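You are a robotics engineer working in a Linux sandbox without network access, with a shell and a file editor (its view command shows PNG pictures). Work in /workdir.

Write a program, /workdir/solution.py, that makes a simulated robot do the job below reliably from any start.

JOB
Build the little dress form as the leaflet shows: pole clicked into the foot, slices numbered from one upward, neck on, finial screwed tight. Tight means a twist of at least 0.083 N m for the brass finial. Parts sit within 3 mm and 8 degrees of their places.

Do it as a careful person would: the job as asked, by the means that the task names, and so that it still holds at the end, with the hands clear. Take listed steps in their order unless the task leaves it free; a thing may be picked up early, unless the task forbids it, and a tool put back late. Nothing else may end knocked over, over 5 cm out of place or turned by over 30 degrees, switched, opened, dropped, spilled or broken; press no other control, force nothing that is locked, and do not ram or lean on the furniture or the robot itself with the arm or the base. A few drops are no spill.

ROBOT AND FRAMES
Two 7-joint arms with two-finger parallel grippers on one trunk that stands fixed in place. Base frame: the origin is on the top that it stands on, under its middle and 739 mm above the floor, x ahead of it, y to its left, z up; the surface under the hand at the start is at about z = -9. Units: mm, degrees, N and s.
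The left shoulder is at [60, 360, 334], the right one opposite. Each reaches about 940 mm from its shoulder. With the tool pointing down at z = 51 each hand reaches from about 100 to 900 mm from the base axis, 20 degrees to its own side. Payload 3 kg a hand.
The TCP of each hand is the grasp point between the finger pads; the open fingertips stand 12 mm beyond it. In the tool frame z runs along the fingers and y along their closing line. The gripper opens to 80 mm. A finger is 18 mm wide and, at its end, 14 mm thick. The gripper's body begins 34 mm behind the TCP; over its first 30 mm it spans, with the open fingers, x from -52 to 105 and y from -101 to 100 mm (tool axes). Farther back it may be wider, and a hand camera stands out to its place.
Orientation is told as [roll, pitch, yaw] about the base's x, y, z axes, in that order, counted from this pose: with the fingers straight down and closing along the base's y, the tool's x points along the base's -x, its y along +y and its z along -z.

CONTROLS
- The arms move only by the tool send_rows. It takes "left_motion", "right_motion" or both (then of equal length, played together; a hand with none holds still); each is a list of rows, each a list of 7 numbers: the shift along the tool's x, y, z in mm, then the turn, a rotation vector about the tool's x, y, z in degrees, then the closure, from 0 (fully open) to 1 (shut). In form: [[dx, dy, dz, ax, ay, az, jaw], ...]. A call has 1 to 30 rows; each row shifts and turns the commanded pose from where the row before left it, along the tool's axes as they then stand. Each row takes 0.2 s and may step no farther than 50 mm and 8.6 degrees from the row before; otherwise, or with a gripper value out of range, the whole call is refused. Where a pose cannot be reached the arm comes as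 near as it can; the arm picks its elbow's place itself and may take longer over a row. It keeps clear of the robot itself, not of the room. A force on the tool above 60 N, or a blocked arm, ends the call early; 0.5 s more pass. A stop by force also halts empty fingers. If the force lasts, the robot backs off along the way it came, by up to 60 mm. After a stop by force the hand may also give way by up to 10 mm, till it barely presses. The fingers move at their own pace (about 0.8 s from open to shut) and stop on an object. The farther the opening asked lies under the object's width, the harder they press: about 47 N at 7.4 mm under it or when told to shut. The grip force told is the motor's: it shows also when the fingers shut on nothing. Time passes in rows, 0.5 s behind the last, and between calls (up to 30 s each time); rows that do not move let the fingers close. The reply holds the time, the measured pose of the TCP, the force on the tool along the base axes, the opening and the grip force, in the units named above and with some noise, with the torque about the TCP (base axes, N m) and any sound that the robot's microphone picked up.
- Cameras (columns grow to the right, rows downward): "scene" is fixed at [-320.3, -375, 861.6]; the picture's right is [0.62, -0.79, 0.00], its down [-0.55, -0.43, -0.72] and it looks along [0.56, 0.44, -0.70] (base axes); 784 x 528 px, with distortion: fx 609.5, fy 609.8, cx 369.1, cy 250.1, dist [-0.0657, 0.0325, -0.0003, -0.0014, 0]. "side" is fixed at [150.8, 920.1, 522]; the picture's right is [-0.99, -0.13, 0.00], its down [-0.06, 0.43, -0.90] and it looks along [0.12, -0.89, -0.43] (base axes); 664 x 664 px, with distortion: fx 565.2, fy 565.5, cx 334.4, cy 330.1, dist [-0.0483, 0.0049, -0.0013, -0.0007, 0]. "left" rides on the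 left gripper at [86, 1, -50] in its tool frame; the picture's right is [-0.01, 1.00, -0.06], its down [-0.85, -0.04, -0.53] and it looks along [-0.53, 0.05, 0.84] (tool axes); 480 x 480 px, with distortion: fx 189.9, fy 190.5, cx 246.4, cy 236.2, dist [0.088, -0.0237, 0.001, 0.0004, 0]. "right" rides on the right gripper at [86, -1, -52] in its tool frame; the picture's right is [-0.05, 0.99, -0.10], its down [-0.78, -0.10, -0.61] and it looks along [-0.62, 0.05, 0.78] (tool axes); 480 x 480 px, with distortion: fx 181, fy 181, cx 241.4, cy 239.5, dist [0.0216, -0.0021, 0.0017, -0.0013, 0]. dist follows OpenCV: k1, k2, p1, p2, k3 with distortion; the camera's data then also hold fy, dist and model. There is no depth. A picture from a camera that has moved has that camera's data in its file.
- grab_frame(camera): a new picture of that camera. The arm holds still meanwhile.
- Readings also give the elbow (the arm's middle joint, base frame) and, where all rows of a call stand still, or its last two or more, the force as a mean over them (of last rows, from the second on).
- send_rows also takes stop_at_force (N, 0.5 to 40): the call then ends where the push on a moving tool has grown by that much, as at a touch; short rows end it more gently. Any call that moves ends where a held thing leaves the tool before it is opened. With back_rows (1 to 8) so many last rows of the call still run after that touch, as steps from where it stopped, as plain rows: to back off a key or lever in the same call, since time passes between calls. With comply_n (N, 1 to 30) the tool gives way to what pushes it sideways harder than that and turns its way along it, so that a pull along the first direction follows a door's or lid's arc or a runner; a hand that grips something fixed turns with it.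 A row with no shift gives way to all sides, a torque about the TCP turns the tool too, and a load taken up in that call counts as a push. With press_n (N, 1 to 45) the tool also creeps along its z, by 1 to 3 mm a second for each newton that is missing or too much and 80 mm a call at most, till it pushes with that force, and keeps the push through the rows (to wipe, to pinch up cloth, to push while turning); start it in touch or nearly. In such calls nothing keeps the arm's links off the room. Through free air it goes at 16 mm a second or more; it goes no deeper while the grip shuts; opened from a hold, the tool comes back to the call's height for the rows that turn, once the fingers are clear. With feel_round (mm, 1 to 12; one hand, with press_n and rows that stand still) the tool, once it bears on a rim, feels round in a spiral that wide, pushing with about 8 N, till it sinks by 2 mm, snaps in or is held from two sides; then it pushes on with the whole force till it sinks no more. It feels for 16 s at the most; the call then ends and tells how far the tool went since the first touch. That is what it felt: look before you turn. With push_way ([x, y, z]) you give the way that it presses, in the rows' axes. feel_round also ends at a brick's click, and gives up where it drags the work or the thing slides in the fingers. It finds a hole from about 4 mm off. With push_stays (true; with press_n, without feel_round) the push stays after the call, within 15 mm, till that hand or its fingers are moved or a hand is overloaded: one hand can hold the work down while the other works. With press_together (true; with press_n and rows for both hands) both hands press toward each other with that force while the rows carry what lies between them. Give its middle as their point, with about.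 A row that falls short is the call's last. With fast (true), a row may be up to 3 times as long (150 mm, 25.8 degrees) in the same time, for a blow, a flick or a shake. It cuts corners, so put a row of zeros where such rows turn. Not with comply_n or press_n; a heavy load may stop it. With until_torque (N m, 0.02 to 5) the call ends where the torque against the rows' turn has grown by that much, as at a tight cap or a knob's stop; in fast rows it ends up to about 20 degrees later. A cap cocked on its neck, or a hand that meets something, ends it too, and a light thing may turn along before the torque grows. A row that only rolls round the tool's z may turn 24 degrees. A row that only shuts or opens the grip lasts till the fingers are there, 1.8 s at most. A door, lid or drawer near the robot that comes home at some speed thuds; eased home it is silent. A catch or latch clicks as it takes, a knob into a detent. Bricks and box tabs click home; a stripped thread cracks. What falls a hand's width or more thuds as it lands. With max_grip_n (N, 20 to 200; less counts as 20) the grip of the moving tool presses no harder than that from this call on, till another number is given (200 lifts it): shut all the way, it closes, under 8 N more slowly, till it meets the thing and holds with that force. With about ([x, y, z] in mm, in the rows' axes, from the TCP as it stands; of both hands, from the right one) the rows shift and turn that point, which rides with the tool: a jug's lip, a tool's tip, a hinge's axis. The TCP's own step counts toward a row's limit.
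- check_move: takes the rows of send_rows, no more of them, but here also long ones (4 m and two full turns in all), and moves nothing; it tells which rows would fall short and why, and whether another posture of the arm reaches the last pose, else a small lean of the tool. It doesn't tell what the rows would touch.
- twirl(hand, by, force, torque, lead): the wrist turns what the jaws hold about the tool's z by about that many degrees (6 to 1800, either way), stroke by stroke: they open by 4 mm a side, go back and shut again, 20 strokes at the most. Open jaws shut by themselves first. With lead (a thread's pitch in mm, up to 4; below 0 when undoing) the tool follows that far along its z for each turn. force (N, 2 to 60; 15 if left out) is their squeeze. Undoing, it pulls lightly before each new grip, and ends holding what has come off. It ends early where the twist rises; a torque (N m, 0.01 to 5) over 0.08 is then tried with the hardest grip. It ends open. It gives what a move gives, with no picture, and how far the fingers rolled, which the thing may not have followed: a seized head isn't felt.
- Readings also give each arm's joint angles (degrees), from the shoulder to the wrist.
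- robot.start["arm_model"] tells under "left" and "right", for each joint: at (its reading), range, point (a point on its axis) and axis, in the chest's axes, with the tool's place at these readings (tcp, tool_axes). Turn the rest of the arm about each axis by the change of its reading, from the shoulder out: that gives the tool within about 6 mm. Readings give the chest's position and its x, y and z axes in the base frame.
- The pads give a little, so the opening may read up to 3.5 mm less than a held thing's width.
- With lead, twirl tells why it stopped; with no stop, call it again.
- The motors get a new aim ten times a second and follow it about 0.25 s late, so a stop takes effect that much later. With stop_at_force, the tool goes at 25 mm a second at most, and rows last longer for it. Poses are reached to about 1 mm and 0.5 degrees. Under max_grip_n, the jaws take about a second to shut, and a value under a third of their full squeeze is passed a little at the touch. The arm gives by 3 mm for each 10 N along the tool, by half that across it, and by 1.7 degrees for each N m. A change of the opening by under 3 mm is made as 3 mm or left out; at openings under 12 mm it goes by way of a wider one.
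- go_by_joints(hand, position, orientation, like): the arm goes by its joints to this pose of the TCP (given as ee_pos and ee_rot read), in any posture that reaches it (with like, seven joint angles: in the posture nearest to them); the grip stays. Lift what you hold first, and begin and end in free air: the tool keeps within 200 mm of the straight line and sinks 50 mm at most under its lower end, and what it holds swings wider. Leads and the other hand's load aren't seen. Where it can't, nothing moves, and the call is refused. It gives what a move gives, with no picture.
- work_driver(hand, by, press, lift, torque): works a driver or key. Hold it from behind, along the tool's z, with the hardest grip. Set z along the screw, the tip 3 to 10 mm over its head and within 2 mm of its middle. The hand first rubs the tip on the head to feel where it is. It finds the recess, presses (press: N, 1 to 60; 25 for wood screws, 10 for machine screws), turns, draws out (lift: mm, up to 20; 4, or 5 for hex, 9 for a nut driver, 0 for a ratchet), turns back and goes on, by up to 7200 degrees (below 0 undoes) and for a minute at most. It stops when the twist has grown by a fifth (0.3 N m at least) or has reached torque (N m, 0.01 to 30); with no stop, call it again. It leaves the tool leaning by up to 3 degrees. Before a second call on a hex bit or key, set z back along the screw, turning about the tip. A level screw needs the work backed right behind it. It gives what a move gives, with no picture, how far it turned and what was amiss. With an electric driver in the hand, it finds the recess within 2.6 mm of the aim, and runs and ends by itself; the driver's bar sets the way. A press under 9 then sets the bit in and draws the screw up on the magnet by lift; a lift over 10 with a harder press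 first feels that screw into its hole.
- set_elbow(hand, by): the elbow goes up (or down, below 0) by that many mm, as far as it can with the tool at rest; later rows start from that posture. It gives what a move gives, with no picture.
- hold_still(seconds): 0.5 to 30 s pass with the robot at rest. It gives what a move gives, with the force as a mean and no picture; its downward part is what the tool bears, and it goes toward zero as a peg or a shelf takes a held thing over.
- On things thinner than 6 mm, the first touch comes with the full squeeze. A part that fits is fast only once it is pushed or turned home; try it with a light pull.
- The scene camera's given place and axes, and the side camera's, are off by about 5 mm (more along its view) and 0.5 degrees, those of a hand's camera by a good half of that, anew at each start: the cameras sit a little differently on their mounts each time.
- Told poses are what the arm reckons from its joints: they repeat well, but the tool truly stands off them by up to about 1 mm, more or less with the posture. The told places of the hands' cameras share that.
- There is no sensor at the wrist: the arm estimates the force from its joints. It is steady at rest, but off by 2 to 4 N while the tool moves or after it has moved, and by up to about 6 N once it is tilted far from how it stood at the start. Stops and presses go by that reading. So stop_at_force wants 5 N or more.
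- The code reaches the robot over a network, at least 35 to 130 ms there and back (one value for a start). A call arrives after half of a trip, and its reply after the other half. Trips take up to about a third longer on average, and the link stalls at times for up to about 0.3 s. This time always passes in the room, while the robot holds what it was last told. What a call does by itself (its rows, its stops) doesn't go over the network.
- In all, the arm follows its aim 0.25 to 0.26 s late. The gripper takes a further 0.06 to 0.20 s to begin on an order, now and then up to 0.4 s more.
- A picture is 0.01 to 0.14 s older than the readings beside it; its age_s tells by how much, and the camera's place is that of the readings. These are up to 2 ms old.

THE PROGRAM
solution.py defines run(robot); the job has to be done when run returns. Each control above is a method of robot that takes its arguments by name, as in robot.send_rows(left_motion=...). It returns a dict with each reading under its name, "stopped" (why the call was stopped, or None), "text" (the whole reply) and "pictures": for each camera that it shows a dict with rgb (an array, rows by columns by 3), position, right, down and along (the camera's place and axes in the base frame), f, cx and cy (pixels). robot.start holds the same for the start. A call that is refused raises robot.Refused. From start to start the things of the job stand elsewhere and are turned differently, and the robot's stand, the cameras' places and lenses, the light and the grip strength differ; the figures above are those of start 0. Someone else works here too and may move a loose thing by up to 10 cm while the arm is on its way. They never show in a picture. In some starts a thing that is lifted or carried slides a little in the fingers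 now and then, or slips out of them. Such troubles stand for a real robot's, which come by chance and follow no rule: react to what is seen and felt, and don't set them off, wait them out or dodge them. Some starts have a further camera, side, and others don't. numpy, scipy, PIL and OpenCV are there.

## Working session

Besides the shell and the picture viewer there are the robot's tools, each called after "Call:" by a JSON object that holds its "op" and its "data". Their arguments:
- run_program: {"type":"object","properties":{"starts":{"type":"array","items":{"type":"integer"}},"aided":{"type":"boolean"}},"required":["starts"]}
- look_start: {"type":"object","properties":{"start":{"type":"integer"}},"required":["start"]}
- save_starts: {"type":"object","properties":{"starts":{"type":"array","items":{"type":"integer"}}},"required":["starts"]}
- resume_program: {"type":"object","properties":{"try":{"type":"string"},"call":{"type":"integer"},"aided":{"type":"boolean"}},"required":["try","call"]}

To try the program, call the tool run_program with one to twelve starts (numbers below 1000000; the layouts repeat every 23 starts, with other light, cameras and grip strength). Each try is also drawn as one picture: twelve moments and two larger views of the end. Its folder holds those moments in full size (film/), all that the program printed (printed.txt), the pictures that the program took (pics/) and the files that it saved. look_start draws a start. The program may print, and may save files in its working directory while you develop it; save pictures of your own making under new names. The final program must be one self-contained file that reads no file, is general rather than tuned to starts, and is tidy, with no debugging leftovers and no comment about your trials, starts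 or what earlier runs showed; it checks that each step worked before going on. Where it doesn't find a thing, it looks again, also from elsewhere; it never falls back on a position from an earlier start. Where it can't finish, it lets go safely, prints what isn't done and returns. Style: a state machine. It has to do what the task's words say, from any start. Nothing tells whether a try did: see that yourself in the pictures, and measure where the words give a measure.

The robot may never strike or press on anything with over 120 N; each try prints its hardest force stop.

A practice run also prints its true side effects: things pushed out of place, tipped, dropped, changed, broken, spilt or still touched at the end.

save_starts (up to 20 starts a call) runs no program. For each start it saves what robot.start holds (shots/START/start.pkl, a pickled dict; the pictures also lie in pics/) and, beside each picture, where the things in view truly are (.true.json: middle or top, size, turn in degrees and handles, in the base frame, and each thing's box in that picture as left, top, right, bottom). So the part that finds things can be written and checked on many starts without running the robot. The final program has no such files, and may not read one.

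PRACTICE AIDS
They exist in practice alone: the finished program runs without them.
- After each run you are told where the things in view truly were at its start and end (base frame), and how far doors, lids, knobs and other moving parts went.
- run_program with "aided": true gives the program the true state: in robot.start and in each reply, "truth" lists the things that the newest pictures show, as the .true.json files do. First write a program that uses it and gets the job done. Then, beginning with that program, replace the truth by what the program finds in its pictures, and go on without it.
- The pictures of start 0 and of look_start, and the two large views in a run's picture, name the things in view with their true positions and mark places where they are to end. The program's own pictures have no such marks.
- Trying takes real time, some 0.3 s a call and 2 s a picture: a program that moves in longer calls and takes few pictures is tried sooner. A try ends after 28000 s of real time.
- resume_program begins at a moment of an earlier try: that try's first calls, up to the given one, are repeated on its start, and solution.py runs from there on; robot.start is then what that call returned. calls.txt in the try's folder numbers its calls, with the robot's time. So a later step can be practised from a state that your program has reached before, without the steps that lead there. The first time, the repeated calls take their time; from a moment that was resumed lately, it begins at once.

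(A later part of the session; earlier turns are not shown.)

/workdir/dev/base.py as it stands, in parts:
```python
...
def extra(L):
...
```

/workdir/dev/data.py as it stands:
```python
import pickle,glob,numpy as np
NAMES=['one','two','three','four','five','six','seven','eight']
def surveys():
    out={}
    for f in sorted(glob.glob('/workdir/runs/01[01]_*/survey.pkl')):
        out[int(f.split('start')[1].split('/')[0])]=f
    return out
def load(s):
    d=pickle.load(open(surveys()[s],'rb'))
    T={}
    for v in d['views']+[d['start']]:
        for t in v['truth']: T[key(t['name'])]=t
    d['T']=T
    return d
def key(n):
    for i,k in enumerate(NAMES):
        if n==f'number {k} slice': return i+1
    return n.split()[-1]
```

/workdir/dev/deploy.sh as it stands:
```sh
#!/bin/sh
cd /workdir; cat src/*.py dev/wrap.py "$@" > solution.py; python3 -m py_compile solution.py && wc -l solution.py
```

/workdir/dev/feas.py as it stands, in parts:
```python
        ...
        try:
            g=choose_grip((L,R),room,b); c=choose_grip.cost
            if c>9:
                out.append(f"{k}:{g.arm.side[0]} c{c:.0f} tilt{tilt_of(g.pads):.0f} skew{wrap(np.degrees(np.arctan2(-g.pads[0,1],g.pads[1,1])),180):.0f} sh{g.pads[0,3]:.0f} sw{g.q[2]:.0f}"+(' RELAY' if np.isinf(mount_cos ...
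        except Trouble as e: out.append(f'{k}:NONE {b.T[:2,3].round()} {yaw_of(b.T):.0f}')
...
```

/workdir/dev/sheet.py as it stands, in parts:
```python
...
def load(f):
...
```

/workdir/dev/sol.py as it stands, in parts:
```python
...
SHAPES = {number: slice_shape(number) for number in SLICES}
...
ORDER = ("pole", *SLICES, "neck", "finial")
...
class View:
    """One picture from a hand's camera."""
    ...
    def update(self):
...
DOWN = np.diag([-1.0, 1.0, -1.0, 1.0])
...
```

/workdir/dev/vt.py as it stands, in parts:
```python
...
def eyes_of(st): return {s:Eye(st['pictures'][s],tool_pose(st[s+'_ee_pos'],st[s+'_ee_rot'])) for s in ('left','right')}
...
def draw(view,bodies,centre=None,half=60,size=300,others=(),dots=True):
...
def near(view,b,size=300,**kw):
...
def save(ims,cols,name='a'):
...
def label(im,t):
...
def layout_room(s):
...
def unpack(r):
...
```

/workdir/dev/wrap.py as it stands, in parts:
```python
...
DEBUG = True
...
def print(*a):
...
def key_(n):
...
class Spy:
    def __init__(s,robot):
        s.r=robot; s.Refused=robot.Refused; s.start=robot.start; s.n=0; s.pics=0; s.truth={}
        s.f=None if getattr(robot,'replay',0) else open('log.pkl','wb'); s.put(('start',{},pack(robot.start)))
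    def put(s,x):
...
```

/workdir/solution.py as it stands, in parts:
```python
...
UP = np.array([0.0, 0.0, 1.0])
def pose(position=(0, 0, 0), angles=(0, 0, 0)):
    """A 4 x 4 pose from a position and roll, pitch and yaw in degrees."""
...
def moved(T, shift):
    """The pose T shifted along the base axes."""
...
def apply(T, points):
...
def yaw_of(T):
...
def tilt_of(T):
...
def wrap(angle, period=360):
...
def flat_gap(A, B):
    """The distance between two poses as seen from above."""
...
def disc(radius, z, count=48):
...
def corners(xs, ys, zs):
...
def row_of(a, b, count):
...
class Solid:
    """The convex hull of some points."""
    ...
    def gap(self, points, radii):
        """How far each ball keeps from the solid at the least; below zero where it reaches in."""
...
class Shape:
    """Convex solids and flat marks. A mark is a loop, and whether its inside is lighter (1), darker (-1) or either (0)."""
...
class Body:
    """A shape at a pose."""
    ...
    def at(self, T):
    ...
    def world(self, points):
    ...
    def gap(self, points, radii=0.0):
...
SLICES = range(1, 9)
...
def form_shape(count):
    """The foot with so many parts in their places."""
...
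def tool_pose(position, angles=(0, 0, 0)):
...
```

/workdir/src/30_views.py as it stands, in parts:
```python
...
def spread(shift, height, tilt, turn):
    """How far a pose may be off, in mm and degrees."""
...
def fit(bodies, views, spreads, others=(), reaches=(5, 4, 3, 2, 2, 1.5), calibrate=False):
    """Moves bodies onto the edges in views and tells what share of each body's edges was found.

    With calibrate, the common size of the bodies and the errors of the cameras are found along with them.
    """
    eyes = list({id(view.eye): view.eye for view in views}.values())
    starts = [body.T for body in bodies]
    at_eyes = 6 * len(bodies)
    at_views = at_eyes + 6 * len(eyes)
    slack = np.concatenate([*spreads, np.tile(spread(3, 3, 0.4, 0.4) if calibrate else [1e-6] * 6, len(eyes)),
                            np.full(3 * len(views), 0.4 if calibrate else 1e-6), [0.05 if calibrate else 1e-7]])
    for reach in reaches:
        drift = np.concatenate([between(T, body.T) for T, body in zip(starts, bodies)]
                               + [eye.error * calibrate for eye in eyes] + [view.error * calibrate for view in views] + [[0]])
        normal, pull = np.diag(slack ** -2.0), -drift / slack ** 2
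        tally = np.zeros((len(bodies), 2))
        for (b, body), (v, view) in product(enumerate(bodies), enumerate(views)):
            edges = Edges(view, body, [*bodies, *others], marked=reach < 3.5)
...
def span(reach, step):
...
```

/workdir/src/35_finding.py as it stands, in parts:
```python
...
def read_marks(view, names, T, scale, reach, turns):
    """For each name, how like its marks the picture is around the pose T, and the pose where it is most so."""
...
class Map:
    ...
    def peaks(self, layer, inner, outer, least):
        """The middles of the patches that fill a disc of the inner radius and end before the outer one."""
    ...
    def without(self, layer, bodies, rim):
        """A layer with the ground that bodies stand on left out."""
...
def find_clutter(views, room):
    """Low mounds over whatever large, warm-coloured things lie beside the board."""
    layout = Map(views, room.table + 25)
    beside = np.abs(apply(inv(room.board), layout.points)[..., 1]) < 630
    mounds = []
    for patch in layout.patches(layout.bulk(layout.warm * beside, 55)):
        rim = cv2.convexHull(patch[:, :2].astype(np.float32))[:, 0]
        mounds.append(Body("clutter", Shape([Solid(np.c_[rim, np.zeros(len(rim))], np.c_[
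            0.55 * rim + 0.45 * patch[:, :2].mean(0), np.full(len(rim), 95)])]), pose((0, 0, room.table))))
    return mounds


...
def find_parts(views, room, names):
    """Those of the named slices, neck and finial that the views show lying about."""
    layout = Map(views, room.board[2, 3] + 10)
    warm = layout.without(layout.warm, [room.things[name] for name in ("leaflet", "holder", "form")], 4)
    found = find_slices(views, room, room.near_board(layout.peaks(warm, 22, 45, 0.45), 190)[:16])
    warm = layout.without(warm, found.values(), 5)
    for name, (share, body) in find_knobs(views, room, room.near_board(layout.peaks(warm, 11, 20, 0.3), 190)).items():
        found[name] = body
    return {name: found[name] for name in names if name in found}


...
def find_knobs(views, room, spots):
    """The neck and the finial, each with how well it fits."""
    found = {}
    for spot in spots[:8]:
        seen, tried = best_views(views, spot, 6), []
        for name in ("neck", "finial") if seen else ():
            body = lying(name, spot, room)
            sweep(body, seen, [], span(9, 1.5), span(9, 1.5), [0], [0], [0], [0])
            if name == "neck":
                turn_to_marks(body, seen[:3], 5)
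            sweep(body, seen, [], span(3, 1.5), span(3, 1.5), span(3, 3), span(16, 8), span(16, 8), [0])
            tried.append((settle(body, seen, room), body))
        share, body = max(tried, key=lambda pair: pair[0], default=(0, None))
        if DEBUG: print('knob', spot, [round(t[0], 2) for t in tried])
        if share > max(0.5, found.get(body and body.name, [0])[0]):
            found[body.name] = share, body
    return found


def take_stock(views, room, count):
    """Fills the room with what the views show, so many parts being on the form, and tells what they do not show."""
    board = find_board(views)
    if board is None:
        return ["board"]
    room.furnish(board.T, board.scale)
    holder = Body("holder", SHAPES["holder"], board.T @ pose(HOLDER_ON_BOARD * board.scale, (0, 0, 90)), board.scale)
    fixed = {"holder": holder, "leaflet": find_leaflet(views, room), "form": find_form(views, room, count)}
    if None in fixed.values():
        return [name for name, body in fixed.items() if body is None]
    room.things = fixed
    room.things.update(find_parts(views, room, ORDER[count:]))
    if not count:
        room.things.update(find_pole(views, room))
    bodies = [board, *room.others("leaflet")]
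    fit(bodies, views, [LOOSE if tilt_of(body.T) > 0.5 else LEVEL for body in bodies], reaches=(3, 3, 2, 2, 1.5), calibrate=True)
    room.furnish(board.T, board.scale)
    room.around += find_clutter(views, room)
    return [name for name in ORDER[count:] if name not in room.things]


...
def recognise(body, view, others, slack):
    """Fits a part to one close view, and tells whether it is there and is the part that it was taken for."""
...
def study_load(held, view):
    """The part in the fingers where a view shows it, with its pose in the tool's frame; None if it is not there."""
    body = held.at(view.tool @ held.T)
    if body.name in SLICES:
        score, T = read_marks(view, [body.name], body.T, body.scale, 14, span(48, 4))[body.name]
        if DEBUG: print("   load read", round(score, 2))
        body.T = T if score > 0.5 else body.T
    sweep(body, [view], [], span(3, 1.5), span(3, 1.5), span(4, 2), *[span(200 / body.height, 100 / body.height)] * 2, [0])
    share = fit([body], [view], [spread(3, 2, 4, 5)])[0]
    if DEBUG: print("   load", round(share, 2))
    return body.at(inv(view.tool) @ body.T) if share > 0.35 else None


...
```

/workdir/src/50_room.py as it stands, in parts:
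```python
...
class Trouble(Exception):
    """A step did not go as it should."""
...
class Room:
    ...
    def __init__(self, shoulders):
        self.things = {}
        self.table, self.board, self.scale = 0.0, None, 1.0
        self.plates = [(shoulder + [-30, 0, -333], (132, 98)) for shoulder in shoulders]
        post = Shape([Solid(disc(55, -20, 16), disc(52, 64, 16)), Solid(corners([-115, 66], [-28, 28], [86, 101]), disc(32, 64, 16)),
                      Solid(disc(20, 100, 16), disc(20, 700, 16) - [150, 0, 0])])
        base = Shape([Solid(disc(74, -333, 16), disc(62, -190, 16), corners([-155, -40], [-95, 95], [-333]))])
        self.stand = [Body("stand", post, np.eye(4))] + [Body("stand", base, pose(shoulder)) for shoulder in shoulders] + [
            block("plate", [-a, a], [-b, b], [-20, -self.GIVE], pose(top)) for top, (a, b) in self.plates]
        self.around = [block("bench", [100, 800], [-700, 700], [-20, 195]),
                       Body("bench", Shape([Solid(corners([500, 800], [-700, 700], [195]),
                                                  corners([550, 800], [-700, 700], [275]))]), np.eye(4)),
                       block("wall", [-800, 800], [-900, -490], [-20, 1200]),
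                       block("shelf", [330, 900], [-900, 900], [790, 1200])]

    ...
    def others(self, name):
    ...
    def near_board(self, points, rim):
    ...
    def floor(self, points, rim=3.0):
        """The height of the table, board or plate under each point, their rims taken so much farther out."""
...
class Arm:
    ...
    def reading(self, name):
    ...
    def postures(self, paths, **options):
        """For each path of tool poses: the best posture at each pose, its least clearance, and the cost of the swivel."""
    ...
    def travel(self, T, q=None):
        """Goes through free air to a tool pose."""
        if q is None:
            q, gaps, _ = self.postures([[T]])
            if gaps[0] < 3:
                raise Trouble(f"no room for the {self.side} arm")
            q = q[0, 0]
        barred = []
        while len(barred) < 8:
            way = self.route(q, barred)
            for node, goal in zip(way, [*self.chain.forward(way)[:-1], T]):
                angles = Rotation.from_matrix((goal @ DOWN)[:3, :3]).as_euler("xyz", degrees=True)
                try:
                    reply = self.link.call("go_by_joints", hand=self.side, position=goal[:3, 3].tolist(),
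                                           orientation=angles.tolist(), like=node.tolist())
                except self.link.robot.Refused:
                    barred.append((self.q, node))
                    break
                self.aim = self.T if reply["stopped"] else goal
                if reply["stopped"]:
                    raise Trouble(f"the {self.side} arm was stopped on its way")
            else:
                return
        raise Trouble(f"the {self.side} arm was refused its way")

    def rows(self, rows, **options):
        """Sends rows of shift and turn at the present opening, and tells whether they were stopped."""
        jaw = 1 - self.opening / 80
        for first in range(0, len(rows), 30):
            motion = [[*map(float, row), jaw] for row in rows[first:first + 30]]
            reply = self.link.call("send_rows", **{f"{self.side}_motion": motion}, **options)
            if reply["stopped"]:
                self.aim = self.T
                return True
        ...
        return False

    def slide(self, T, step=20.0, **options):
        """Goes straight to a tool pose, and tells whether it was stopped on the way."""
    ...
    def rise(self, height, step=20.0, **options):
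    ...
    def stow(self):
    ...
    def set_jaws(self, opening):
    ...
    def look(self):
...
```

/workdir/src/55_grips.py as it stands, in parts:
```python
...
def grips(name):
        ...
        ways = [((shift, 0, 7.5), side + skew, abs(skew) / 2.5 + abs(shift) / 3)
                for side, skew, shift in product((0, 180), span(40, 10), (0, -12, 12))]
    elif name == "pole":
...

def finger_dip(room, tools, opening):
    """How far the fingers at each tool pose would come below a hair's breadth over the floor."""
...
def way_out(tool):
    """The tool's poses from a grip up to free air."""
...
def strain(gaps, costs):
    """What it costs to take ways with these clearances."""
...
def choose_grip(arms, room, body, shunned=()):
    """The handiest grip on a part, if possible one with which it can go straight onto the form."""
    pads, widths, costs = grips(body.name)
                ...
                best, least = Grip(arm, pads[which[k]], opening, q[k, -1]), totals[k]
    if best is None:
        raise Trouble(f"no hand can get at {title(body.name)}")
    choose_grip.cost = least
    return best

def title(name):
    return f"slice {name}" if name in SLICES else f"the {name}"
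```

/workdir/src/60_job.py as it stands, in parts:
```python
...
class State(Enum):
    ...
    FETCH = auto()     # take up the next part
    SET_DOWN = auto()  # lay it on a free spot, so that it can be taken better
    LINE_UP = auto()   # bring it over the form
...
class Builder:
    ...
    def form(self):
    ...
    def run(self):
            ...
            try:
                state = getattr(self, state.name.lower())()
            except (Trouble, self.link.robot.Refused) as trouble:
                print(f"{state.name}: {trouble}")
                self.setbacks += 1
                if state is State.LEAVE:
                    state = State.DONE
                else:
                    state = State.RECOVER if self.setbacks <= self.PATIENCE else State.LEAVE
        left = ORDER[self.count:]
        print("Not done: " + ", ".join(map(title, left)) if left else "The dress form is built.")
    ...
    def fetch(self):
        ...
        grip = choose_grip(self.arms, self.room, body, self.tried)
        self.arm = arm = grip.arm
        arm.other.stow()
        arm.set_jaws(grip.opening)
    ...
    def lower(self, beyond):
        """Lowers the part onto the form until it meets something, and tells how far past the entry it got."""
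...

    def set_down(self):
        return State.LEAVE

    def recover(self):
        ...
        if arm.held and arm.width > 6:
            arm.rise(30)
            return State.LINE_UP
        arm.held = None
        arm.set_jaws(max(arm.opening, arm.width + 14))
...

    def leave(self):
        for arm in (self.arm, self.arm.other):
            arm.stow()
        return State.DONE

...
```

```bash
cd /workdir
python3 - <<'E'
p='dev/wrap.py'; s=open(p).read()
s=s.replace("getattr(robot,'replay',0)","'replay' in vars(type(robot))")
open(p,'w').write(s)
p='src/30_views.py'; s=open(p).read()
s=s.replace("spread(3, 3, 0.4, 0.4) if calibrate","spread(3, 6, 0.4, 0.4) if calibrate")
open(p,'w').write(s)
p='src/50_room.py'; s=open(p).read()
a=s.index('        base = Shape('); b=s.index('        self.stand = [')
s=s[:a]+'''        base = Shape([Solid(disc(104, -333, 32), disc(104, -185, 32), disc(75, -155, 32))])
'''+s[b:]
s=s.replace('''            if reply["stopped"]:
                self.aim = self.T
                return True''','''            if reply["stopped"] or "out of reach" in reply["text"]:
                self.aim = self.T
                return True''')
s=s.replace("and tells whether they were stopped.","and tells whether they were stopped or fell short.")
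open(p,'w').write(s)

p='src/35_finding.py'; s=open(p).read()
s=s.replace('''    room.things = fixed
''','''    room.things = fixed | find_clutter(views, room)
''').replace('''    room.around += find_clutter(views, room)
''','').replace('''    bodies = [board, *room.others("leaflet")]
''','''    bodies = [board] + [body for body in room.things.values() if body.name not in ("leaflet", "clutter")]
''').replace('''    return mounds
''','''    return {("clutter", k): mound for k, mound in enumerate(mounds)}
''').replace('''[room.things[name] for name in ("leaflet", "holder", "form")], 4)''','''room.things.values(), 4)''')
s=s.replace("        if DEBUG: print('knob', spot, [round(t[0], 2) for t in tried])\n","        if DEBUG: print('   knob', spot, [float(round(t[0], 2)) for t in tried])\n")
s=s.replace('''    for name, (share, body) in find_knobs(views, room, room.near_board(layout.peaks(warm, 11, 20, 0.3), 190)).items():''','''    for name, (share, body) in find_knobs(views, room, room.near_board(layout.peaks(warm, 11, 20, 0.3), 190)).items():''')
s=s.replace('''    warm = layout.without(layout.warm, room.things.values(), 4)
''','''    warm = layout.without(layout.warm, [room.things[name] for name in ("leaflet", "holder", "form")], 4)
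''')
s=s.replace('''    for spot in spots[:8]:
''','''    clutter = [body for body in room.things.values() if body.name == "clutter"]
    for spot in [spot for spot in spots if all(body.gap(spot[None])[0] > 15 for body in clutter)][:8]:
''')
s=s.replace("body.scale, 14, span(48, 4))[body.name]","body.scale, 30, span(48, 4))[body.name]")
open(p,'w').write(s)

p='src/55_grips.py'; s=open(p).read()
s=s.replace("span(40, 10), (0, -12, 12))]","span(30, 10), (0, -12, 12))]")
s=s.replace('''    """The handiest grip on a part, if possible one with which it can go straight onto the form."""''','''    """The handiest grip on a part, if possible one with which it can go straight onto the form; None if there is none."""''')
s=s.replace('''    if best is None:
        raise Trouble(f"no hand can get at {title(body.name)}")
''','')
s=s.replace('''def title(name):''','''def cheapest(arm, ways, costs, **options):
    """Of ways that are each worth a cost, the best that an arm can take: its cost, its number and its last posture."""
    order, best = np.argsort(costs), (np.inf, None, None)
    for which in np.split(order, range(24, len(order), 24)):
        if not len(which) or costs[which[0]] > best[0] - 2:
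            break
        q, gaps, swivels = arm.postures([ways[k] for k in which], **options)
        totals = np.take(costs, which) + strain(gaps, swivels)
        if totals.min() < best[0]:
            best = totals.min(), which[totals.argmin()], q[totals.argmin(), -1]
    return best


def choose_rest(arm, room):
    """Where the hand can lay its load down as upright as may be, with room around: the tool's pose, and a posture over it."""
    held, opening = arm.held, min(80, arm.width + 14)
    if held.name == "pole":
        places = [(room.things["holder"].T @ pose(4 * UP, (0, 0, turn)), 0) for turn in (0, 180)]
    else:
        spots = apply(room.board, corners(span(80, 20), span(270, 30), [0]))
        space = np.min([body.gap(spots + 8 * UP) for body in room.things.values()], 0)
        cramp = np.maximum(130 - room.gaps(spots[:, None] + 140 * UP, np.zeros(1)), 0)
        cramp += 3 * np.maximum(75 - space, 0) + norm(spots - arm.T[:3, 3], axis=1) / 5 + 1000 * (space < 48)
        places = [(pose(spots[k], (0, 0, turn)), cramp[k] / 10) for k in np.argsort(cramp)[:30:3] for turn in range(0, 360, 45)]
    tools, costs = [], []
    for (place, cost), lean in product(places, (0, 15, 30, 45, 58, 70)):
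        tool = place @ inv(held.T)
        axis = np.cross(UP, tool[:3, 2])
        if lean <= np.degrees(np.arccos(-tool[2, 2].clip(-1, 1))):
            body = held.at(place.copy())
            body.T[:3, :3] = Rotation.from_rotvec(lean * axis / max(norm(axis), 1e-9), degrees=True).as_matrix() @ place[:3, :3]
            tools.append(moved(body.T, (place[2, 3] - body.world(held.shape.outline)[:, 2].min()) * UP) @ inv(held.T))
            costs.append(cost + lean / 2)
    tools = [moved(tool, dip * UP) for tool, dip in zip(tools, finger_dip(room, np.array(tools), opening))]
    _, k, q = cheapest(arm, [way_out(tool) for tool in tools], costs, opening=opening)
    if k is None:
        raise Trouble(f"no place to lay {title(held.name)} down")
    return tools[k], q


def choose_drag(arms, room, body):
    """How shut fingertips on a part's top can draw it to where it can be gripped: the arm, its poses and a posture."""
    ends = []
    for length, heading in product((30, 55, 80, 110, 150), disc(1, 0, 16)):
        track = row_of(body.world(body.shape.outline), body.world(body.shape.outline) + length * heading, 8).reshape(-1, 3)
        if (room.floor(track, 0) < track[:, 2] + 2).all() and min(other.gap(track).min() for other in room.others(body.name)) > 4:
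            end = moved(body.T, length * heading)
            tools = [end @ tool_pose(14 * UP, (0, 0, turn)) @ pose(angles=(0, pitch, 0))
                     for turn, pitch in product((0, 180, 20, -20, 160, 200), (0, 20, -20))]
            dips = finger_dip(room, np.array(tools), 70)
            ways = [way_out(moved(tool, dip * UP)) for tool, dip in zip(tools, dips)]
            cost = min(cheapest(arm, ways, dips ** 2 / 3 + np.arange(len(ways)) / 2, opening=70, skip=[body.name],
                                other_q=arm.other.park_q)[0] for arm in arms)
            ends.append((min(cost, 60 + flat_gap(end, room.board) / 5) + length / 15, length * heading))
    for _, shift in sorted(ends, key=lambda end: end[0])[:6]:
        ways, costs = [], []
        for turn, pitch in product(range(0, 360, 20), span(40, 10)):
            tool = tool_pose(body.world(body.shape.height * UP), (0, pitch, turn)) @ pose(-12 * UP)
            tool = moved(tool, 9 * abs(np.sin(np.radians(pitch))) * UP)
            ways.append([moved(tool, shift + 40 * UP), moved(tool, shift), tool, moved(tool, 40 * UP)])
            costs.append(abs(pitch) / 4)
        options = [(*cheapest(arm, ways, costs, opening=0, skip=[body.name], other_q=arm.other.park_q), arm) for arm in arms]
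        cost, k, q, arm = min(options, key=lambda option: option[0])
        if k is not None:
            return arm, ways[k][::-1], q
    raise Trouble(f"no hand can get at {title(body.name)}")


def title(name):''')
open(p,'w').write(s)

p='src/60_job.py'; s=open(p).read()
s=s.replace('''    SET_DOWN = auto() ''','''    DRAG = auto()      # draw it out of a corner where no grip has room
    SET_DOWN = auto() ''')
s=s.replace('''        self.arm = arm = grip.arm
''','''        if grip is None:
            return State.DRAG
        self.arm = arm = grip.arm
''')
s=s.replace('''    def set_down(self):
        return State.LEAVE
''','''    def drag(self):
        body = self.room.things[self.part]
        self.arm, (over, top, end, free), q = choose_drag(self.arms, self.room, body)
        arm = self.arm
        arm.other.stow()
        arm.set_jaws(60)
        arm.travel(over, q)
        if not recognise(body, arm.look(), self.room.others(body.name), spread(2, 0.3, 0.5, 3)):
            raise Trouble(f"{title(body.name)} is not where it was")
        arm.set_jaws(0)
        arm.slide(moved(top, -5 * UP), 4, stop_at_force=6)
        arm.rise(-2.5)
        arm.slide(moved(arm.aim, (end - top)[:3, 3]), 5, stop_at_force=18)
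        if DEBUG: print("   dragged", arm.reading("wrist_force"), (arm.T - end)[:3, 3], (end - top)[:3, 3])
        arm.rise(40)
        self.setbacks += 1
        return self.refind(body.at(moved(body.T, (arm.T - top)[:3, 3] * [1, 1, 0])))

    def set_down(self):
        arm = self.arm
        tool, q = choose_rest(arm, self.room)
        down, lifted, free = way_out(tool)
        arm.travel(free, q)
        arm.slide(lifted, 5, stop_at_force=7) or arm.slide(down, 5, stop_at_force=7)
        body = arm.held.at(down @ arm.held.T)
        arm.set_jaws(arm.width + 14)
        arm.held = None
        arm.slide(moved(lifted, max(0, arm.T[2, 3] - down[2, 3]) * UP))
        arm.slide(free)
        self.setbacks += 1
        return self.refind(body.at(pose([*body.T[:2, 3], self.room.board[2, 3]], (0, 0, yaw_of(body.T)))))

    def refind(self, body):
        """Looks whether a part lies about where the hand left it."""
        view = self.arm.look()
        if body.name in SLICES:
            body.T = read_marks(view, [body.name], body.T, body.scale, 30, span(60, 5))[body.name][1]
        if not recognise(body, view, self.room.others(body.name), spread(3, 0.3, 0.5, 5)):
            return State.SURVEY
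        self.room.things[body.name] = body
        return State.FETCH
''')
s=s.replace('''            arm.rise(30)
            return State.LINE_UP
''','''            arm.rise(30)
            return State.LINE_UP if self.setbacks % 3 else State.SET_DOWN
''')
s=s.replace('''    def leave(self):
''','''    def leave(self):
        if self.arm.held and self.arm.width > 6:
            self.set_down()
''')
s=s.replace('''                state = getattr(self, state.name.lower())()
''','''                if self.setbacks > self.PATIENCE and state is not State.RECOVER:
                    state = State.LEAVE
                state = getattr(self, state.name.lower())()
''').replace('''                if state is State.LEAVE:
                    state = State.DONE
                else:
                    state = State.RECOVER if self.setbacks <= self.PATIENCE else State.LEAVE
''','''                state = {State.LEAVE: State.DONE, State.RECOVER: State.LEAVE}.get(state, State.RECOVER)
''')
open(p,'w').write(s)
p='dev/feas.py'; s=open(p).read()
s=s.replace("c=choose_grip.cost\n","c=choose_grip.cost\n            if g is None: raise Trouble()\n")
open(p,'w').write(s)
E
(./py $(seq 0 11) < dev/feas.py > /tmp/f1 & sleep 2; ./py $(seq 12 22) < dev/feas.py > /tmp/f2; wait; cat /tmp/f1 /tmp/f2 | grep -v '\[\]')
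./py <<'E'
link,room,L,R,T=layout_room(0); f=room.things.pop('foot'); room.things['form']=Body('form',form_shape(1),f.T,f.scale); del room.things['pole']
b=room.things[1]; b.T=pose((208,-385,-9),(0,0,82)); t=time.time()
print(choose_grip((L,R),room,b),time.time()-t)
a,w,q=choose_drag((L,R),room,b); print(a.side,w[1][:3,3],w[2][:3,3],tilt_of(w[1]),q,time.time()-t)
L.held=b.at(inv(tool_pose((0,0,13)))); del room.things[1]; t=time.time(); print(choose_rest(L,room),time.time()-t)
E
```

```text
0 7s ['1:l c13 tilt18 skew-10 sh0 sw0', '3:l c23 tilt0 skew-20 sh0 sw0']
1 7s ['8:r c18 tilt9 skew-30 sh0 sw0']
3 7s ['2:r c16 tilt0 skew30 sh0 sw0', '4:r c21 tilt27 skew-20 sh0 sw0', '7:r c16 tilt18 skew0 sh13 sw20']
5 6s ['4:l c9 tilt18 skew0 sh0 sw0']
6 6s ['3:l c11 tilt0 skew0 sh-12 sw20', '4:l c15 tilt0 skew-30 sh0 sw0', 'finial:r c9 tilt0 skew-75 sh0 sw40']
9 6s ['5:l c14 tilt18 skew-10 sh0 sw0']
10 6s ['1:l c9 tilt0 skew0 sh0 sw40', '5:l c12 tilt27 skew0 sh0 sw0']
12 7s ['7:l c20 tilt18 skew-10 sh-12 sw20']
13 6s ['3:r c10 tilt9 skew0 sh-13 sw0', '5:r c12 tilt18 skew0 sh0 sw20']
14 9s ['finial:r c12 tilt0 skew75 sh0 sw60']
15 7s ['7:r c12 tilt27 skew0 sh0 sw0']
16 7s ['8:l c12 tilt18 skew0 sh0 sw0']
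17 6s ['2:r c10 tilt0 skew0 sh0 sw40', '4:r c13 tilt0 skew20 sh0 sw0', '5:r c15 tilt0 skew10 sh-12 sw20']
18 7s ['3:r c18 tilt36 skew-10 sh0 sw0', '6:l c16 tilt18 skew-20 sh0 sw0', '7:l c28 tilt36 skew-30 sh0 sw0']
19 6s ['3:l c13 tilt9 skew0 sh0 sw0']
20 6s ['3:l c16 tilt27 skew0 sh12 sw0']
22 6s ['5:r c10 tilt18 skew0 sh0 sw0']
None 0.19280743598937988
left [ 213.64 -382.95   20.44] [ 293.64 -382.95   20.44] 30.000000000000018 [  72.69   59.39    0.     68.36   36.67   56.73 -109.14] 5.3834168910980225
(array([[   0.71,    0.71,    0.  ,  330.46],
       [   0.71,   -0.71,    0.  , -219.41],
       [   0.  ,    0.  ,   -1.  ,   10.3 ],
       [   0.  ,    0.  ,    0.  ,    1.  ]]), array([ 64.98,  36.82,   0.  , 106.42,  -0.01,  36.76, -70.03])) 0.11358022689819336
```

```bash
cd /workdir && dev/deploy.sh
```

```text
1724 solution.py
```

Call:
{"op": "run_program", "data": {"starts": [0,2], "aided": true}}

```text
start 0: the program ran to its end; ended at 1129 s after 477 calls; force stops 0; side effects: none; picture: runs/019_start0/film.png
truly, at the start (base frame, mm): iron foot middle [291.0, -13.0, 24.0], turned -95.0 degrees; number one slice middle [263.0, -360.0, 2.0], turned 82.0 degrees; number two slice middle [271.0, -119.0, 5.0], turned -117.0 degrees; number three slice middle [125.0, 56.0, -1.0], turned 97.0 degrees; number four slice middle [334.0, 298.0, 5.0], turned -1.0 degrees; number five slice middle [387.0, 18.0, 5.0], turned -6.0 degrees; number six slice middle [376.0, 141.0, 5.0], turned 179.0 degrees; number seven slice middle [219.0, 293.0, 5.0], turned -166.0 degrees; number eight slice middle [153.0, -220.0, 5.0], turned 77.0 degrees; wooden neck middle [485.0, 309.0, 3.0], turned -7.0 degrees; flat pole middle [359.0,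 -116.0, 84.0], turned 79.0 degrees; brass finial middle [440.0, 288.0, 11.0], turned -16.0 degrees; leaflet middle [557.0, -68.0, 124.0], turned -102.0 degrees; blue work board middle [292.0, 2.0, 6.0], turned -101.0 degrees; orange t-shirt middle [359.0, 520.0, 22.0], its own corners (two of the hem, then the upper outer ends) [[366.0, 484.0, -2.0], [374.0, 510.0, -7.0], [453.0, 560.0, -8.0], [254.0, 512.0, -7.0]], the middle of its top edge [349.0, 566.0, -7.0], 21% lying open
truly, at the end (base frame, mm): iron foot middle [302.0, -15.0, 24.0], turned 126.0 degrees; number one slice middle [301.0, -14.0, 59.0], turned -55.0 degrees; number two slice middle [301.0, -14.0, 74.0], turned 127.0 degrees; number three slice middle [301.0, -14.0, 89.0], turned 126.0 degrees; number four slice middle [302.0, -14.0, 103.0], turned -54.0 degrees; number five slice middle [301.0, -14.0, 118.0], turned -54.0 degrees; number six slice middle [301.0, -14.0, 133.0], turned 123.0 degrees; number seven slice middle [301.0, -14.0, 148.0], turned -53.0 degrees; number eight slice middle [301.0, -14.0, 163.0], turned -54.0 degrees; wooden neck middle [302.0, -14.0, 179.0], turned 126.0 degrees; flat pole middle [302.0, -15.0, 114.0], turned -54.0 degrees; brass finial middle [302.0, -15.0, 203.0], turned 25.0 degrees
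PLUG: the pole did not enter the foot
FETCH: slice 1 is not in the fingers as it should be
THREAD: slice 1 did not go over the pole
THREAD: slice 1 did not go over the pole
THREAD: slice 6 did not go over the pole
THREAD: slice 7 did not go over the pole
INSPECT: the finial is not in its place
SURVEY: the finial is not in sight
SURVEY: the finial is not in sight
SURVEY: the finial is not in sight
SURVEY: the finial is not in sight
SURVEY: the finial is not in sight
SURVEY: the finial is not in sight
Not done: the finial

start 2: the program ran to its end; ended at 613 s after 323 calls; force stops 0; side effects: none; picture: runs/019_start2/film.png
truly, at the start (base frame, mm): iron foot middle [395.0, -51.0, 26.0], turned -1.0 degrees; number one slice middle [218.0, -55.0, 7.0], turned 89.0 degrees; number two slice middle [348.0, -250.0, 7.0], turned 47.0 degrees; number three slice middle [245.0, 48.0, 7.0], turned -88.0 degrees; number four slice middle [372.0, 233.0, 7.0], turned -45.0 degrees; number five slice middle [445.0, 140.0, 7.0], turned -41.0 degrees; number six slice middle [365.0, 68.0, 7.0], turned 138.0 degrees; number seven slice middle [219.0, -235.0, 7.0], turned -5.0 degrees; number eight slice middle [337.0, -414.0, 4.0], turned -107.0 degrees; wooden neck middle [439.0, 258.0, 8.0], turned 28.0 degrees; flat pole middle [423.0, -167.0, 86.0], turned -88.0 degrees; brass finial middle [479.0, 221.0, 13.0], turned 104.0 degrees; leaflet middle [615.0, -129.0, 126.0], turned -98.0 degrees; orange t-shirt middle [359.0, 440.0, 24.0], its own corners (two of the hem, then the upper outer ends) [[370.0, 405.0, 0.0], [375.0, 431.0, -5.0], [448.0, 491.0, -5.0], [256.0, 418.0, -5.0]], the middle of its top edge [344.0, 484.0, -5.0], 21% lying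 open; blue work board middle [341.0, -60.0, 8.0], turned -93.0 degrees
truly, at the end (base frame, mm): iron foot middle [396.0, -51.0, 26.0], turned -1.0 degrees; number one slice middle [395.0, -51.0, 61.0], turned -1.0 degrees; number two slice middle [395.0, -51.0, 76.0], turned -1.0 degrees; number three slice middle [395.0, -51.0, 90.0], turned -178.0 degrees; number four slice middle [372.0, 233.0, 7.0], turned -45.0 degrees; number five slice middle [445.0, 140.0, 7.0], turned -41.0 degrees; number six slice middle [365.0, 68.0, 7.0], turned 138.0 degrees; number seven slice middle [219.0, -235.0, 7.0], turned -5.0 degrees; number eight slice middle [337.0, -414.0, 4.0], turned -107.0 degrees; wooden neck middle [439.0, 258.0, 8.0], turned 28.0 degrees; flat pole middle [396.0, -51.0, 116.0], turned -1.0 degrees; brass finial middle [479.0, 221.0, 13.0], turned 104.0 degrees
FETCH: the fingers met something on the way to slice 3
INSPECT: slice 3 is not in its place
SURVEY: slice 3 is not in sight
SURVEY: slice 3 is not in sight
SURVEY: slice 3 is not in sight
SURVEY: slice 3 is not in sight
SURVEY: slice 3 is not in sight
SURVEY: slice 3 is not in sight
SURVEY: slice 3 is not in sight
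Not done: slice 3, slice 4, slice 5, slice 6, slice 7, slice 8, the neck, the finial
```

```bash
cd /workdir; ls -la runs/019*/log.pkl; grep -v knob runs/019_start0/log.txt | cut -c1-150 | sed -n '24,120p'
```

```text
-rw-r--r-- 1 agent agent 41312120 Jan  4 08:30 runs/019_start0/log.pkl
-rw-r--r-- 1 agent agent 37043401 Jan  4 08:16 runs/019_start2/log.pkl
   ! 47 send_rows ['stopped in row 9 (right hand): the force on the tool changed by as much as was asked; the ']
   lowered 18.4 F [-0.1 -0.6  0.7] off [-0.28 -0.28]
   ! 50 send_rows ['heard: snap']
inspect pole call 53 pic 14 t 86.4
   recognise pole 0.73
   seat [-0.08 -0.27  1.04 -0.    0.    0.  ]
fetch 1 call 54 pic 15 t 86.4
   recognise 1 0.93
   reads [0.8  0.27 0.74 0.22 0.71 0.25 0.75 0.23]
   load read 0.72
   load 0.34
   held left [ -2.27  -0.54 -13.38] [  -3.   -17.6 -169.5] w 54.9 tool [ 266.4 -350.9   69.2] [  -0.5  -13.5 -108.1]
FETCH: slice 1 is not in the fingers as it should be
recover 1 call 65 pic 17 t 102.3
line_up 1 call 66 pic 17 t 103.5
   load read 0.7
   load 0.67
   form 0.7
   held left [ -1.51   1.29 -13.24] [  -4.   -16.9 -163.3] w 54.9 tool [291.2  -9.7 215.1] [   1.2  -17.3 -112.1]
   hover off [ 0.   -0.07  4.16] form [291.84 -12.47  -2.74] 84.2 [[291.0, -12.0, 24.0], -95.0]
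thread 1 call 70 pic 18 t 108.5
   ! 71 send_rows ['stopped in row 8 (left hand): the force on the tool changed by as much as was asked; the c']
   lowered 10.1 F [-0.3 -1.3 -0.4] off [ 0.6  -0.17]
THREAD: slice 1 did not go over the pole
recover 1 call 71 pic 18 t 110.6
line_up 1 call 72 pic 18 t 111.6
   load read 0.71
   load 0.67
   form 0.69
   held left [ -1.8    1.13 -13.03] [  -3.6  -17.2 -164.2] w 54.9 tool [290.8 -10.3 214.8] [   1.4  -17.6 -110.5]
   hover off [-0.14 -0.34  3.96] form [291.7  -12.5   -2.71] 84.9 [[291.0, -12.0, 24.0], -95.0]
thread 1 call 76 pic 19 t 115.1
   ! 77 send_rows ['stopped in row 8 (left hand): the force on the tool changed by as much as was asked; the c']
   lowered 10.1 F [ 1.1 -2.   0.6] off [0.36 0.46]
THREAD: slice 1 did not go over the pole
recover 1 call 77 pic 19 t 117.3
set_down 1 call 78 pic 19 t 118.2
   recognise 1 0.9
   reads [0.93 0.18 0.87 0.14 0.85 0.16 0.87 0.16]
fetch 1 call 86 pic 20 t 128.8
   recognise 1 0.94
   reads [0.94 0.19 0.87 0.15 0.84 0.17 0.87 0.17]
   load read 0.85
   load 0.81
   held left [  0.31   0.23 -12.86] [  -0.5   -0.1 -179.7] w 52.8 tool [ 330.4 -217.9   73.3] [  -0.2   -0.2 -140.8]
line_up 1 call 95 pic 22 t 139.2
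   load read 0.83
   load 0.81
   form 0.82
   held left [  0.25   0.18 -12.71] [  -0.3   -0.5 -179.7] w 52.8 tool [291.6 -11.8 214.9] [ -0.3  -0.4 -96. ]
   hover off [0.24 0.5  4.25] form [291.71 -12.58  -2.68] 84.4 [[291.0, -12.0, 24.0], -95.0]
thread 1 call 99 pic 23 t 143.7
   lowered 40.0 F [0.7 1.  1.4] off [0.14 0.3 ]
   ! 101 send_rows ['heard: thud']
inspect 1 call 102 pic 23 t 149.9
   recognise 1 0.95
   reads [0.43 0.1  0.37 0.11 0.37 0.05 0.36 0.06]
   seat [ 0.54  0.09  1.29 -0.    0.01  0.01]
fetch 2 call 103 pic 24 t 149.9
   recognise 2 0.94
   reads [0.22 0.89 0.22 0.65 0.19 0.71 0.27 0.77]
   load read 0.91
   load 0.77
   held right [ -0.65   0.11 -12.21] [0.2 0.3 0.2] w 52.5 tool [ 271.  -118.9   72.7] [-0.2  0.  62.4]
line_up 2 call 113 pic 26 t 164.3
   load read 0.73
   load 0.62
   form 0.9
   held right [ -1.41  -0.58 -15.63] [-2.5  0.5  0. ] w 51.4 tool [291.  -11.2 217.2] [ 2.4 -0.5 85.2]
   hover off [-0.3  -0.06  3.56] form [291.41 -12.44  -2.63] 85.0 [[291.0, -12.0, 24.0], -95.0]
thread 2 call 118 pic 27 t 170.3
   lowered 39.8 F [ 1.4 -1.9  1.3] off [0.   0.24]
inspect 2 call 121 pic 27 t 176.5
   recognise 2 0.87
   reads [0.05 0.64 0.09 0.46 0.08 0.51 0.1  0.55]
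   seat [-0.99 -0.25  2.07 -0.    0.01 -0.  ]
fetch 3 call 122 pic 28 t 176.5
   recognise 3 0.92
   reads [0.84 0.17 0.94 0.13 0.89 0.17 0.86 0.16]
   load read 0.84
   load 0.92
   held left [  0.02   0.09 -17.48] [  -0.3   -0.1 -160.3] w 50.4 tool [125.9  56.7  71.3] [ 0.   0.1 77.1]
line_up 3 call 133 pic 30 t 195.3
   load read 0.87
   load 0.87
   form 0.86
   held left [  0.2    0.08 -18.2 ] [  -0.1   -0.1 -162.9] w 49.3 tool [291.5 -12.1 219.6] [   0.    -0.1 -112.2]
   hover off [-0.1   0.11  3.38] form [291.86 -12.41  -2.59] 84.9 [[291.0, -12.0, 24.0], -94.0]
thread 3 call 138 pic 31 t 203.5
   lowered 39.7 F [ 0.2 -0.9  0.8] off [-0.5  -0.09]
inspect 3 call 141 pic 31 t 209.6
   recognise 3 0.88
   reads [0.42 0.13 0.43 0.08 0.39 0.13 0.38 0.13]
   seat [ 0.18  0.01  0.59 -0.   -0.01 -0.05]
fetch 4 call 142 pic 32 t 209.6
   recognise 4 0.98
   reads [0.33 0.7  0.31 0.93 0.3  0.79 0.37 0.8 ]
```

```bash
cd /workdir && grep -v -e knob -e "load read" runs/019_start0/log.txt | cut -c1-135 | sed 's/ (left hand).*//; s/ (right hand).*//' > /tmp/a; sed -n '2,23p' /tmp/a; echo ...; sed -n '/^fetch 6/,/^recover finial/p' /tmp/a | head -125
```

```text
   eyes [array([ 0.74, -3.29,  2.38]), array([-0.31,  1.88, 10.62])] scale 0.998 cpu 10 {1: 4, 'neck': 14}
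   err mean [ 0.47 -0.07 -0.22] max [0.93 0.5  0.8 ]
fetch pole call 27 pic 10 t 44.8
   recognise pole 0.81
   load 0.82
   held right [  -3.47    0.2  -141.2 ] [-0.   1.2  0.5] w 11.2 tool [ 360.  -115.7  205.4] [-0.2  0.5 79.9]
line_up pole call 36 pic 12 t 67.0
   load 0.88
   form 0.78
   held right [   0.25    0.16 -140.89] [ 0.  -0.4  0.1] w 11.2 tool [292.1 -12.2 196.1] [-0.1  0.3 84.3]
   hover off [ 0.39 -0.17  3.94] form [291.65 -12.84  -2.82] 84.5 [[291.0, -13.0, 24.0], -95.0]
plug pole call 40 pic 13 t 70.7
   ! 41 send_rows ['stopped in row 3
   lowered 0.4 F [ 1.4 -0.3  0.4] off [-0.31 -0.47]
PLUG: the pole did not enter the foot
recover pole call 41 pic 13 t 72.0
line_up pole call 42 pic 13 t 73.0
   load 0.86
   form 0.76
   held right [  -0.5     0.01 -141.07] [-0.1 -0.  -0.1] w 11.2 tool [291.2 -12.3 196.3] [-0.1  0.3 84.8]
   hover off [-0.18  0.12  3.92] form [291.34 -13.    -2.78] 84.9 [[291.0, -13.0, 24.0], -95.0]
plug pole call 46 pic 14 t 76.0
...
fetch 6 call 179 pic 40 t 260.4
   recognise 6 0.98
   reads [0.34 0.76 0.34 0.77 0.32 0.93 0.38 0.9 ]
   load 0.85
   held left [ -0.14   0.2  -12.22] [ -0.3  -0.3 180. ] w 52.5 tool [375.9 141.6  72.9] [ -0.1   0.3 178.4]
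line_up 6 call 188 pic 42 t 272.8
   load 0.86
   form 0.75
   held left [ -0.16   0.13 -12.22] [  0.   -0.1 180. ] w 52.5 tool [291.7 -12.3 214.2] [  0.1  -0.1 -95.9]
   hover off [0.14 0.29 3.93] form [291.97 -12.34  -2.57] 83.9 [[291.0, -12.0, 24.0], -94.0]
thread 6 call 193 pic 43 t 279.9
   ! 194 send_rows ['stopped in row 7
   lowered 9.9 F [-0.5 -0.8  0.2] off [ 0.74 -0.11]
THREAD: slice 6 did not go over the pole
recover 6 call 194 pic 43 t 281.9
line_up 6 call 195 pic 43 t 282.9
   load 0.86
   form 0.74
   held left [ -0.18   0.14 -12.21] [  0.   -0.1 180. ] w 52.5 tool [291.2 -12.5 213.6] [  0.1   0.  -95.8]
   hover off [-0.12  0.08  3.35] form [291.78 -12.36  -2.58] 83.9 [[292.0, -12.0, 24.0], -94.0]
thread 6 call 201 pic 44 t 288.0
   lowered 40.2 F [1.2 0.9 1.1] off [0.08 0.08]
inspect 6 call 204 pic 44 t 294.2
   recognise 6 0.86
   reads [0.07 0.55 0.09 0.55 0.05 0.66 0.07 0.64]
   seat [ 0.17 -0.09  1.5   0.   -0.01 -0.04]
fetch 7 call 205 pic 45 t 294.2
   recognise 7 0.9
   reads [0.9  0.25 0.9  0.23 0.85 0.26 0.96 0.24]
   load 0.79
   held right [ -0.68   0.16 -11.85] [  -0.1   -0.4 -179.8] w 52.1 tool [218.8 293.1  72.6] [   0.1    0.1 -165.8]
line_up 7 call 216 pic 47 t 310.3
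   load 0.81
   form 0.87
   held right [ -0.62   0.26 -11.85] [  -0.6   -0.6 -179.8] w 52.1 tool [291.5 -11.4 214.1] [-0.5 -0.7 81.6]
   hover off [-0.1   0.14  4.08] form [291.69 -12.    -2.45] 81.8 [[292.0, -12.0, 24.0], -94.0]
thread 7 call 220 pic 48 t 315.7
   ! 221 send_rows ['stopped in row 7
   lowered 10.2 F [-0.1 -1.3 -1. ] off [-0.2  -0.26]
THREAD: slice 7 did not go over the pole
recover 7 call 221 pic 48 t 317.6
line_up 7 call 222 pic 48 t 318.6
   load 0.84
   form 0.86
   held right [ -0.64   0.26 -11.86] [  -0.6   -0.5 -179.7] w 52.1 tool [291.8 -11.9 214.3] [-0.8 -0.6 81.5]
   hover off [ 0.29 -0.41  4.19] form [291.59 -11.93  -2.38] 81.7 [[292.0, -12.0, 24.0], -94.0]
thread 7 call 226 pic 49 t 322.2
   lowered 39.3 F [-3.7 -1.1  2.4] off [-0.01  0.09]
inspect 7 call 229 pic 49 t 328.3
   recognise 7 0.57
   reads [0.39 0.1  0.34 0.13 0.38 0.09 0.4  0.09]
   seat [-1.74 -0.54  2.08  0.01 -0.    0.04]
fetch 8 call 230 pic 50 t 328.3
   recognise 8 0.85
   reads [0.38 0.78 0.37 0.74 0.34 0.86 0.41 0.88]
   load 0.79
   held left [ -0.97   0.2  -12.69] [  -0.3   -9.2 -179.5] w 44.4 tool [ 154.6 -214.3   72.6] [   0.2   -9.5 -103. ]
line_up 8 call 240 pic 52 t 342.8
   load 0.84
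   form 0.51
   held left [ -1.     0.11 -12.68] [  -0.1   -9.2 -179.6] w 44.4 tool [291.6 -11.3 215.1] [  0.   -8.9 -96.1]
   hover off [-0.14  0.06  4.17] form [292.03 -12.4   -2.37] 84.4 [[292.0, -12.0, 24.0], -95.0]
thread 8 call 246 pic 53 t 348.8
   lowered 36.8 F [ 1.  -0.8 -0.6] off [-0.14  0.46]
inspect 8 call 249 pic 53 t 354.8
   recognise 8 0.72
   reads [0.11 0.58 0.15 0.5  0.13 0.57 0.2  0.59]
   seat [ 0.31 -0.03  0.39 -0.01  0.01 -0.  ]
fetch neck call 250 pic 54 t 354.8
   recognise neck 0.93
   ! 255 send_rows ['stopped in row 7
   load 0.91
   held left [ -1.71  -0.02 -15.27] [  0.5   0.3 120.9] w 27.6 tool [486.  317.2  70.5] [   7.4  -11.7 -127.3]
line_up neck call 260 pic 56 t 368.6
   load 0.84
   form 0.65
   held left [ -1.28  -0.01 -15.48] [ -0.3   1.  120.2] w 27.6 tool [291.  -11.4 217.8] [  0.8   0.8 144.2]
   hover off [ 0.19 -0.1   4.05] form [292.2  -12.35  -2.32] 84.6 [[292.0, -12.0, 24.0], -95.0]
thread neck call 265 pic 57 t 374.0
   lowered 26.7 F [-0.5  0.2  3.5] off [ 0.39 -0.6 ]
inspect neck call 268 pic 57 t 379.4
   recognise neck 0.7
   seat [ 0.06  0.11 -0.74  0.    0.01 -0.01]
fetch finial call 269 pic 58 t 379.4
   recognise finial 0.85
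   load 0.65
   held left [ -1.53  -1.92 -12.38] [   3.7   -7.7 -165.5] w 24.8 tool [439.7 288.6  72. ] [  0.    0.1 165.2]
line_up finial call 279 pic 60 t 392.4
   held left [ -1.53  -1.92 -12.38] [   3.7   -7.7 -165.5] w 24.8 tool [439.7 288.6  72. ] [  0.    0.1 165.2]
   hover off [ 148.89  299.9  -141.75] form [292.2  -12.35  -2.32] 84.6 [[292.0, -12.0, 24.0], -95.0]
set_down finial call 279 pic 60 t 392.4
   recognise finial 0.94
fetch finial call 286 pic 61 t 402.9
   recognise finial 0.89
   load 0.76
   held right [ -1.61   0.21 -11.35] [  0.5  -0.3 -45.8] w 25.5 tool [341.8 266.2  72.2] [ 0.  -0.2 89.4]
line_up finial call 297 pic 63 t 424.4
   load 0.76
   form 0.68
   held right [ -1.37   0.23 -11.48] [  0.5  -0.2 -46.2] w 25.5 tool [292.1 -10.2 213.6] [-0.3  0.4 71.2]
   hover off [0.05 0.39 3.78] form [291.61 -12.03  -2.26] 85.1 [[292.0, -12.0, 24.0], -95.0]
screw finial call 301 pic 64 t 429.0
   ! 302 send_rows ['stopped in row 4
   lowered 1.9 F [-1.1 -1.7  1.6] off [-0.15 -0.11]
   ! 303 twirl ['fingers rolled: 900.0']
   ! 304 twirl ['fingers rolled: 900.0']
   ! 305 twirl ['fingers rolled: 663.0']
   ! 306 twirl ['fingers rolled: 23.0', 'stopped: it turns too hard, or the strokes slip, at about 0.43 N m']
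tighten finial call 306 pic 64 t 655.3
   twist -0.03 0.1
screw finial call 310 pic 64 t 662.2
   ! 311 twirl ['fingers rolled: 830.0']
   ! 312 twirl ['fingers rolled: 332.0', 'stopped: it turns too hard, or the strokes slip, at about 0.44 N m']
tighten finial call 312 pic 64 t 807.0
   twist -0.13 0.43
inspect finial call 317 pic 64 t 819.5
   recognise finial 0.18
   seat [-0.14 -0.19 -1.26  0.   -0.    0.  ]
INSPECT: the finial is not in its place
recover finial call 318 pic 65 t 819.5
```

```bash
cd /workdir && cat >> dev/vt.py <<'E'
def read_log(run):
    """list of pictures: dict(state, part, view, snap (state at its start), after (next state's snap), truth, call)"""
    import glob
    f=open(glob.glob(f'/workdir/runs/{run}/log.pkl')[0],'rb'); out=[]; rd={}; n=0; pend=[]
    while True:
        try: name,kw,r=pickle.load(f)
        except Exception: break
        if name=='start': st=unpack(r); rd.update(r); continue
        if name=='state':
            for p in pend: p['after']=r
            pend=[]; state,snap=kw,r; continue
        n+=1
        if isinstance(r,str): continue
        if name!='grab_frame': rd.update(r); continue
        side=kw['camera']; out.append(dict(state=state,part=ORDER[min(snap['count'],10)],snap=snap,after=snap,raw=r,side=side,width=rd[side+'_width'],call=n,start=st,k=len(pend),truth={key_(t['name']):t for t in r.get('truth',[])})); pend.append(out[-1])
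    return out
def view_of(p,eye=None):
    if eye is None:
        eye=eyes_of(p['start'])[p['side']]; i=p['side']=='right'; eye.error=p['after']['eyes'][i].copy(); eye.cast=p['after']['casts'][i]
    return View(unpack(p['raw'])['pictures'][p['side']],eye,p['width'])
def thing_of(snap,k):
    T,sc=snap['things'][k]; return Body(k,form_shape(snap['count']) if k=='form' else SHAPES[k],T.copy(),sc)
def held_of(snap): return Body(snap['held'][0],SHAPES[snap['held'][0]],snap['held'][1].copy(),snap['scale'])
def hs(b):
    H=DOWN@b.T; return np.r_[H[:3,3],Rotation.from_matrix(H[:3,:3]).as_euler('xyz',degrees=True)].round(1)
E
./py <<'E'
P=read_log('019_start0'); ims=[]
for i in (16,17,26,52,56,59,63):
    p=P[i]; v=view_of(p); h=held_of(p['after']); b=h.at(v.tool@h.T); ims.append(label(near(v,b,400),(i,p['state'],p['part'])))
for i in (22,42,47,56,63):
    p=P[i]; v=view_of(p); f=thing_of(p['after'],'form'); ims.append(label(draw(v,[f],f.world(UP*191),50,400),(i,p['state'],p['part'])))
save(ims,4)
E
```

```text
(no output)
```

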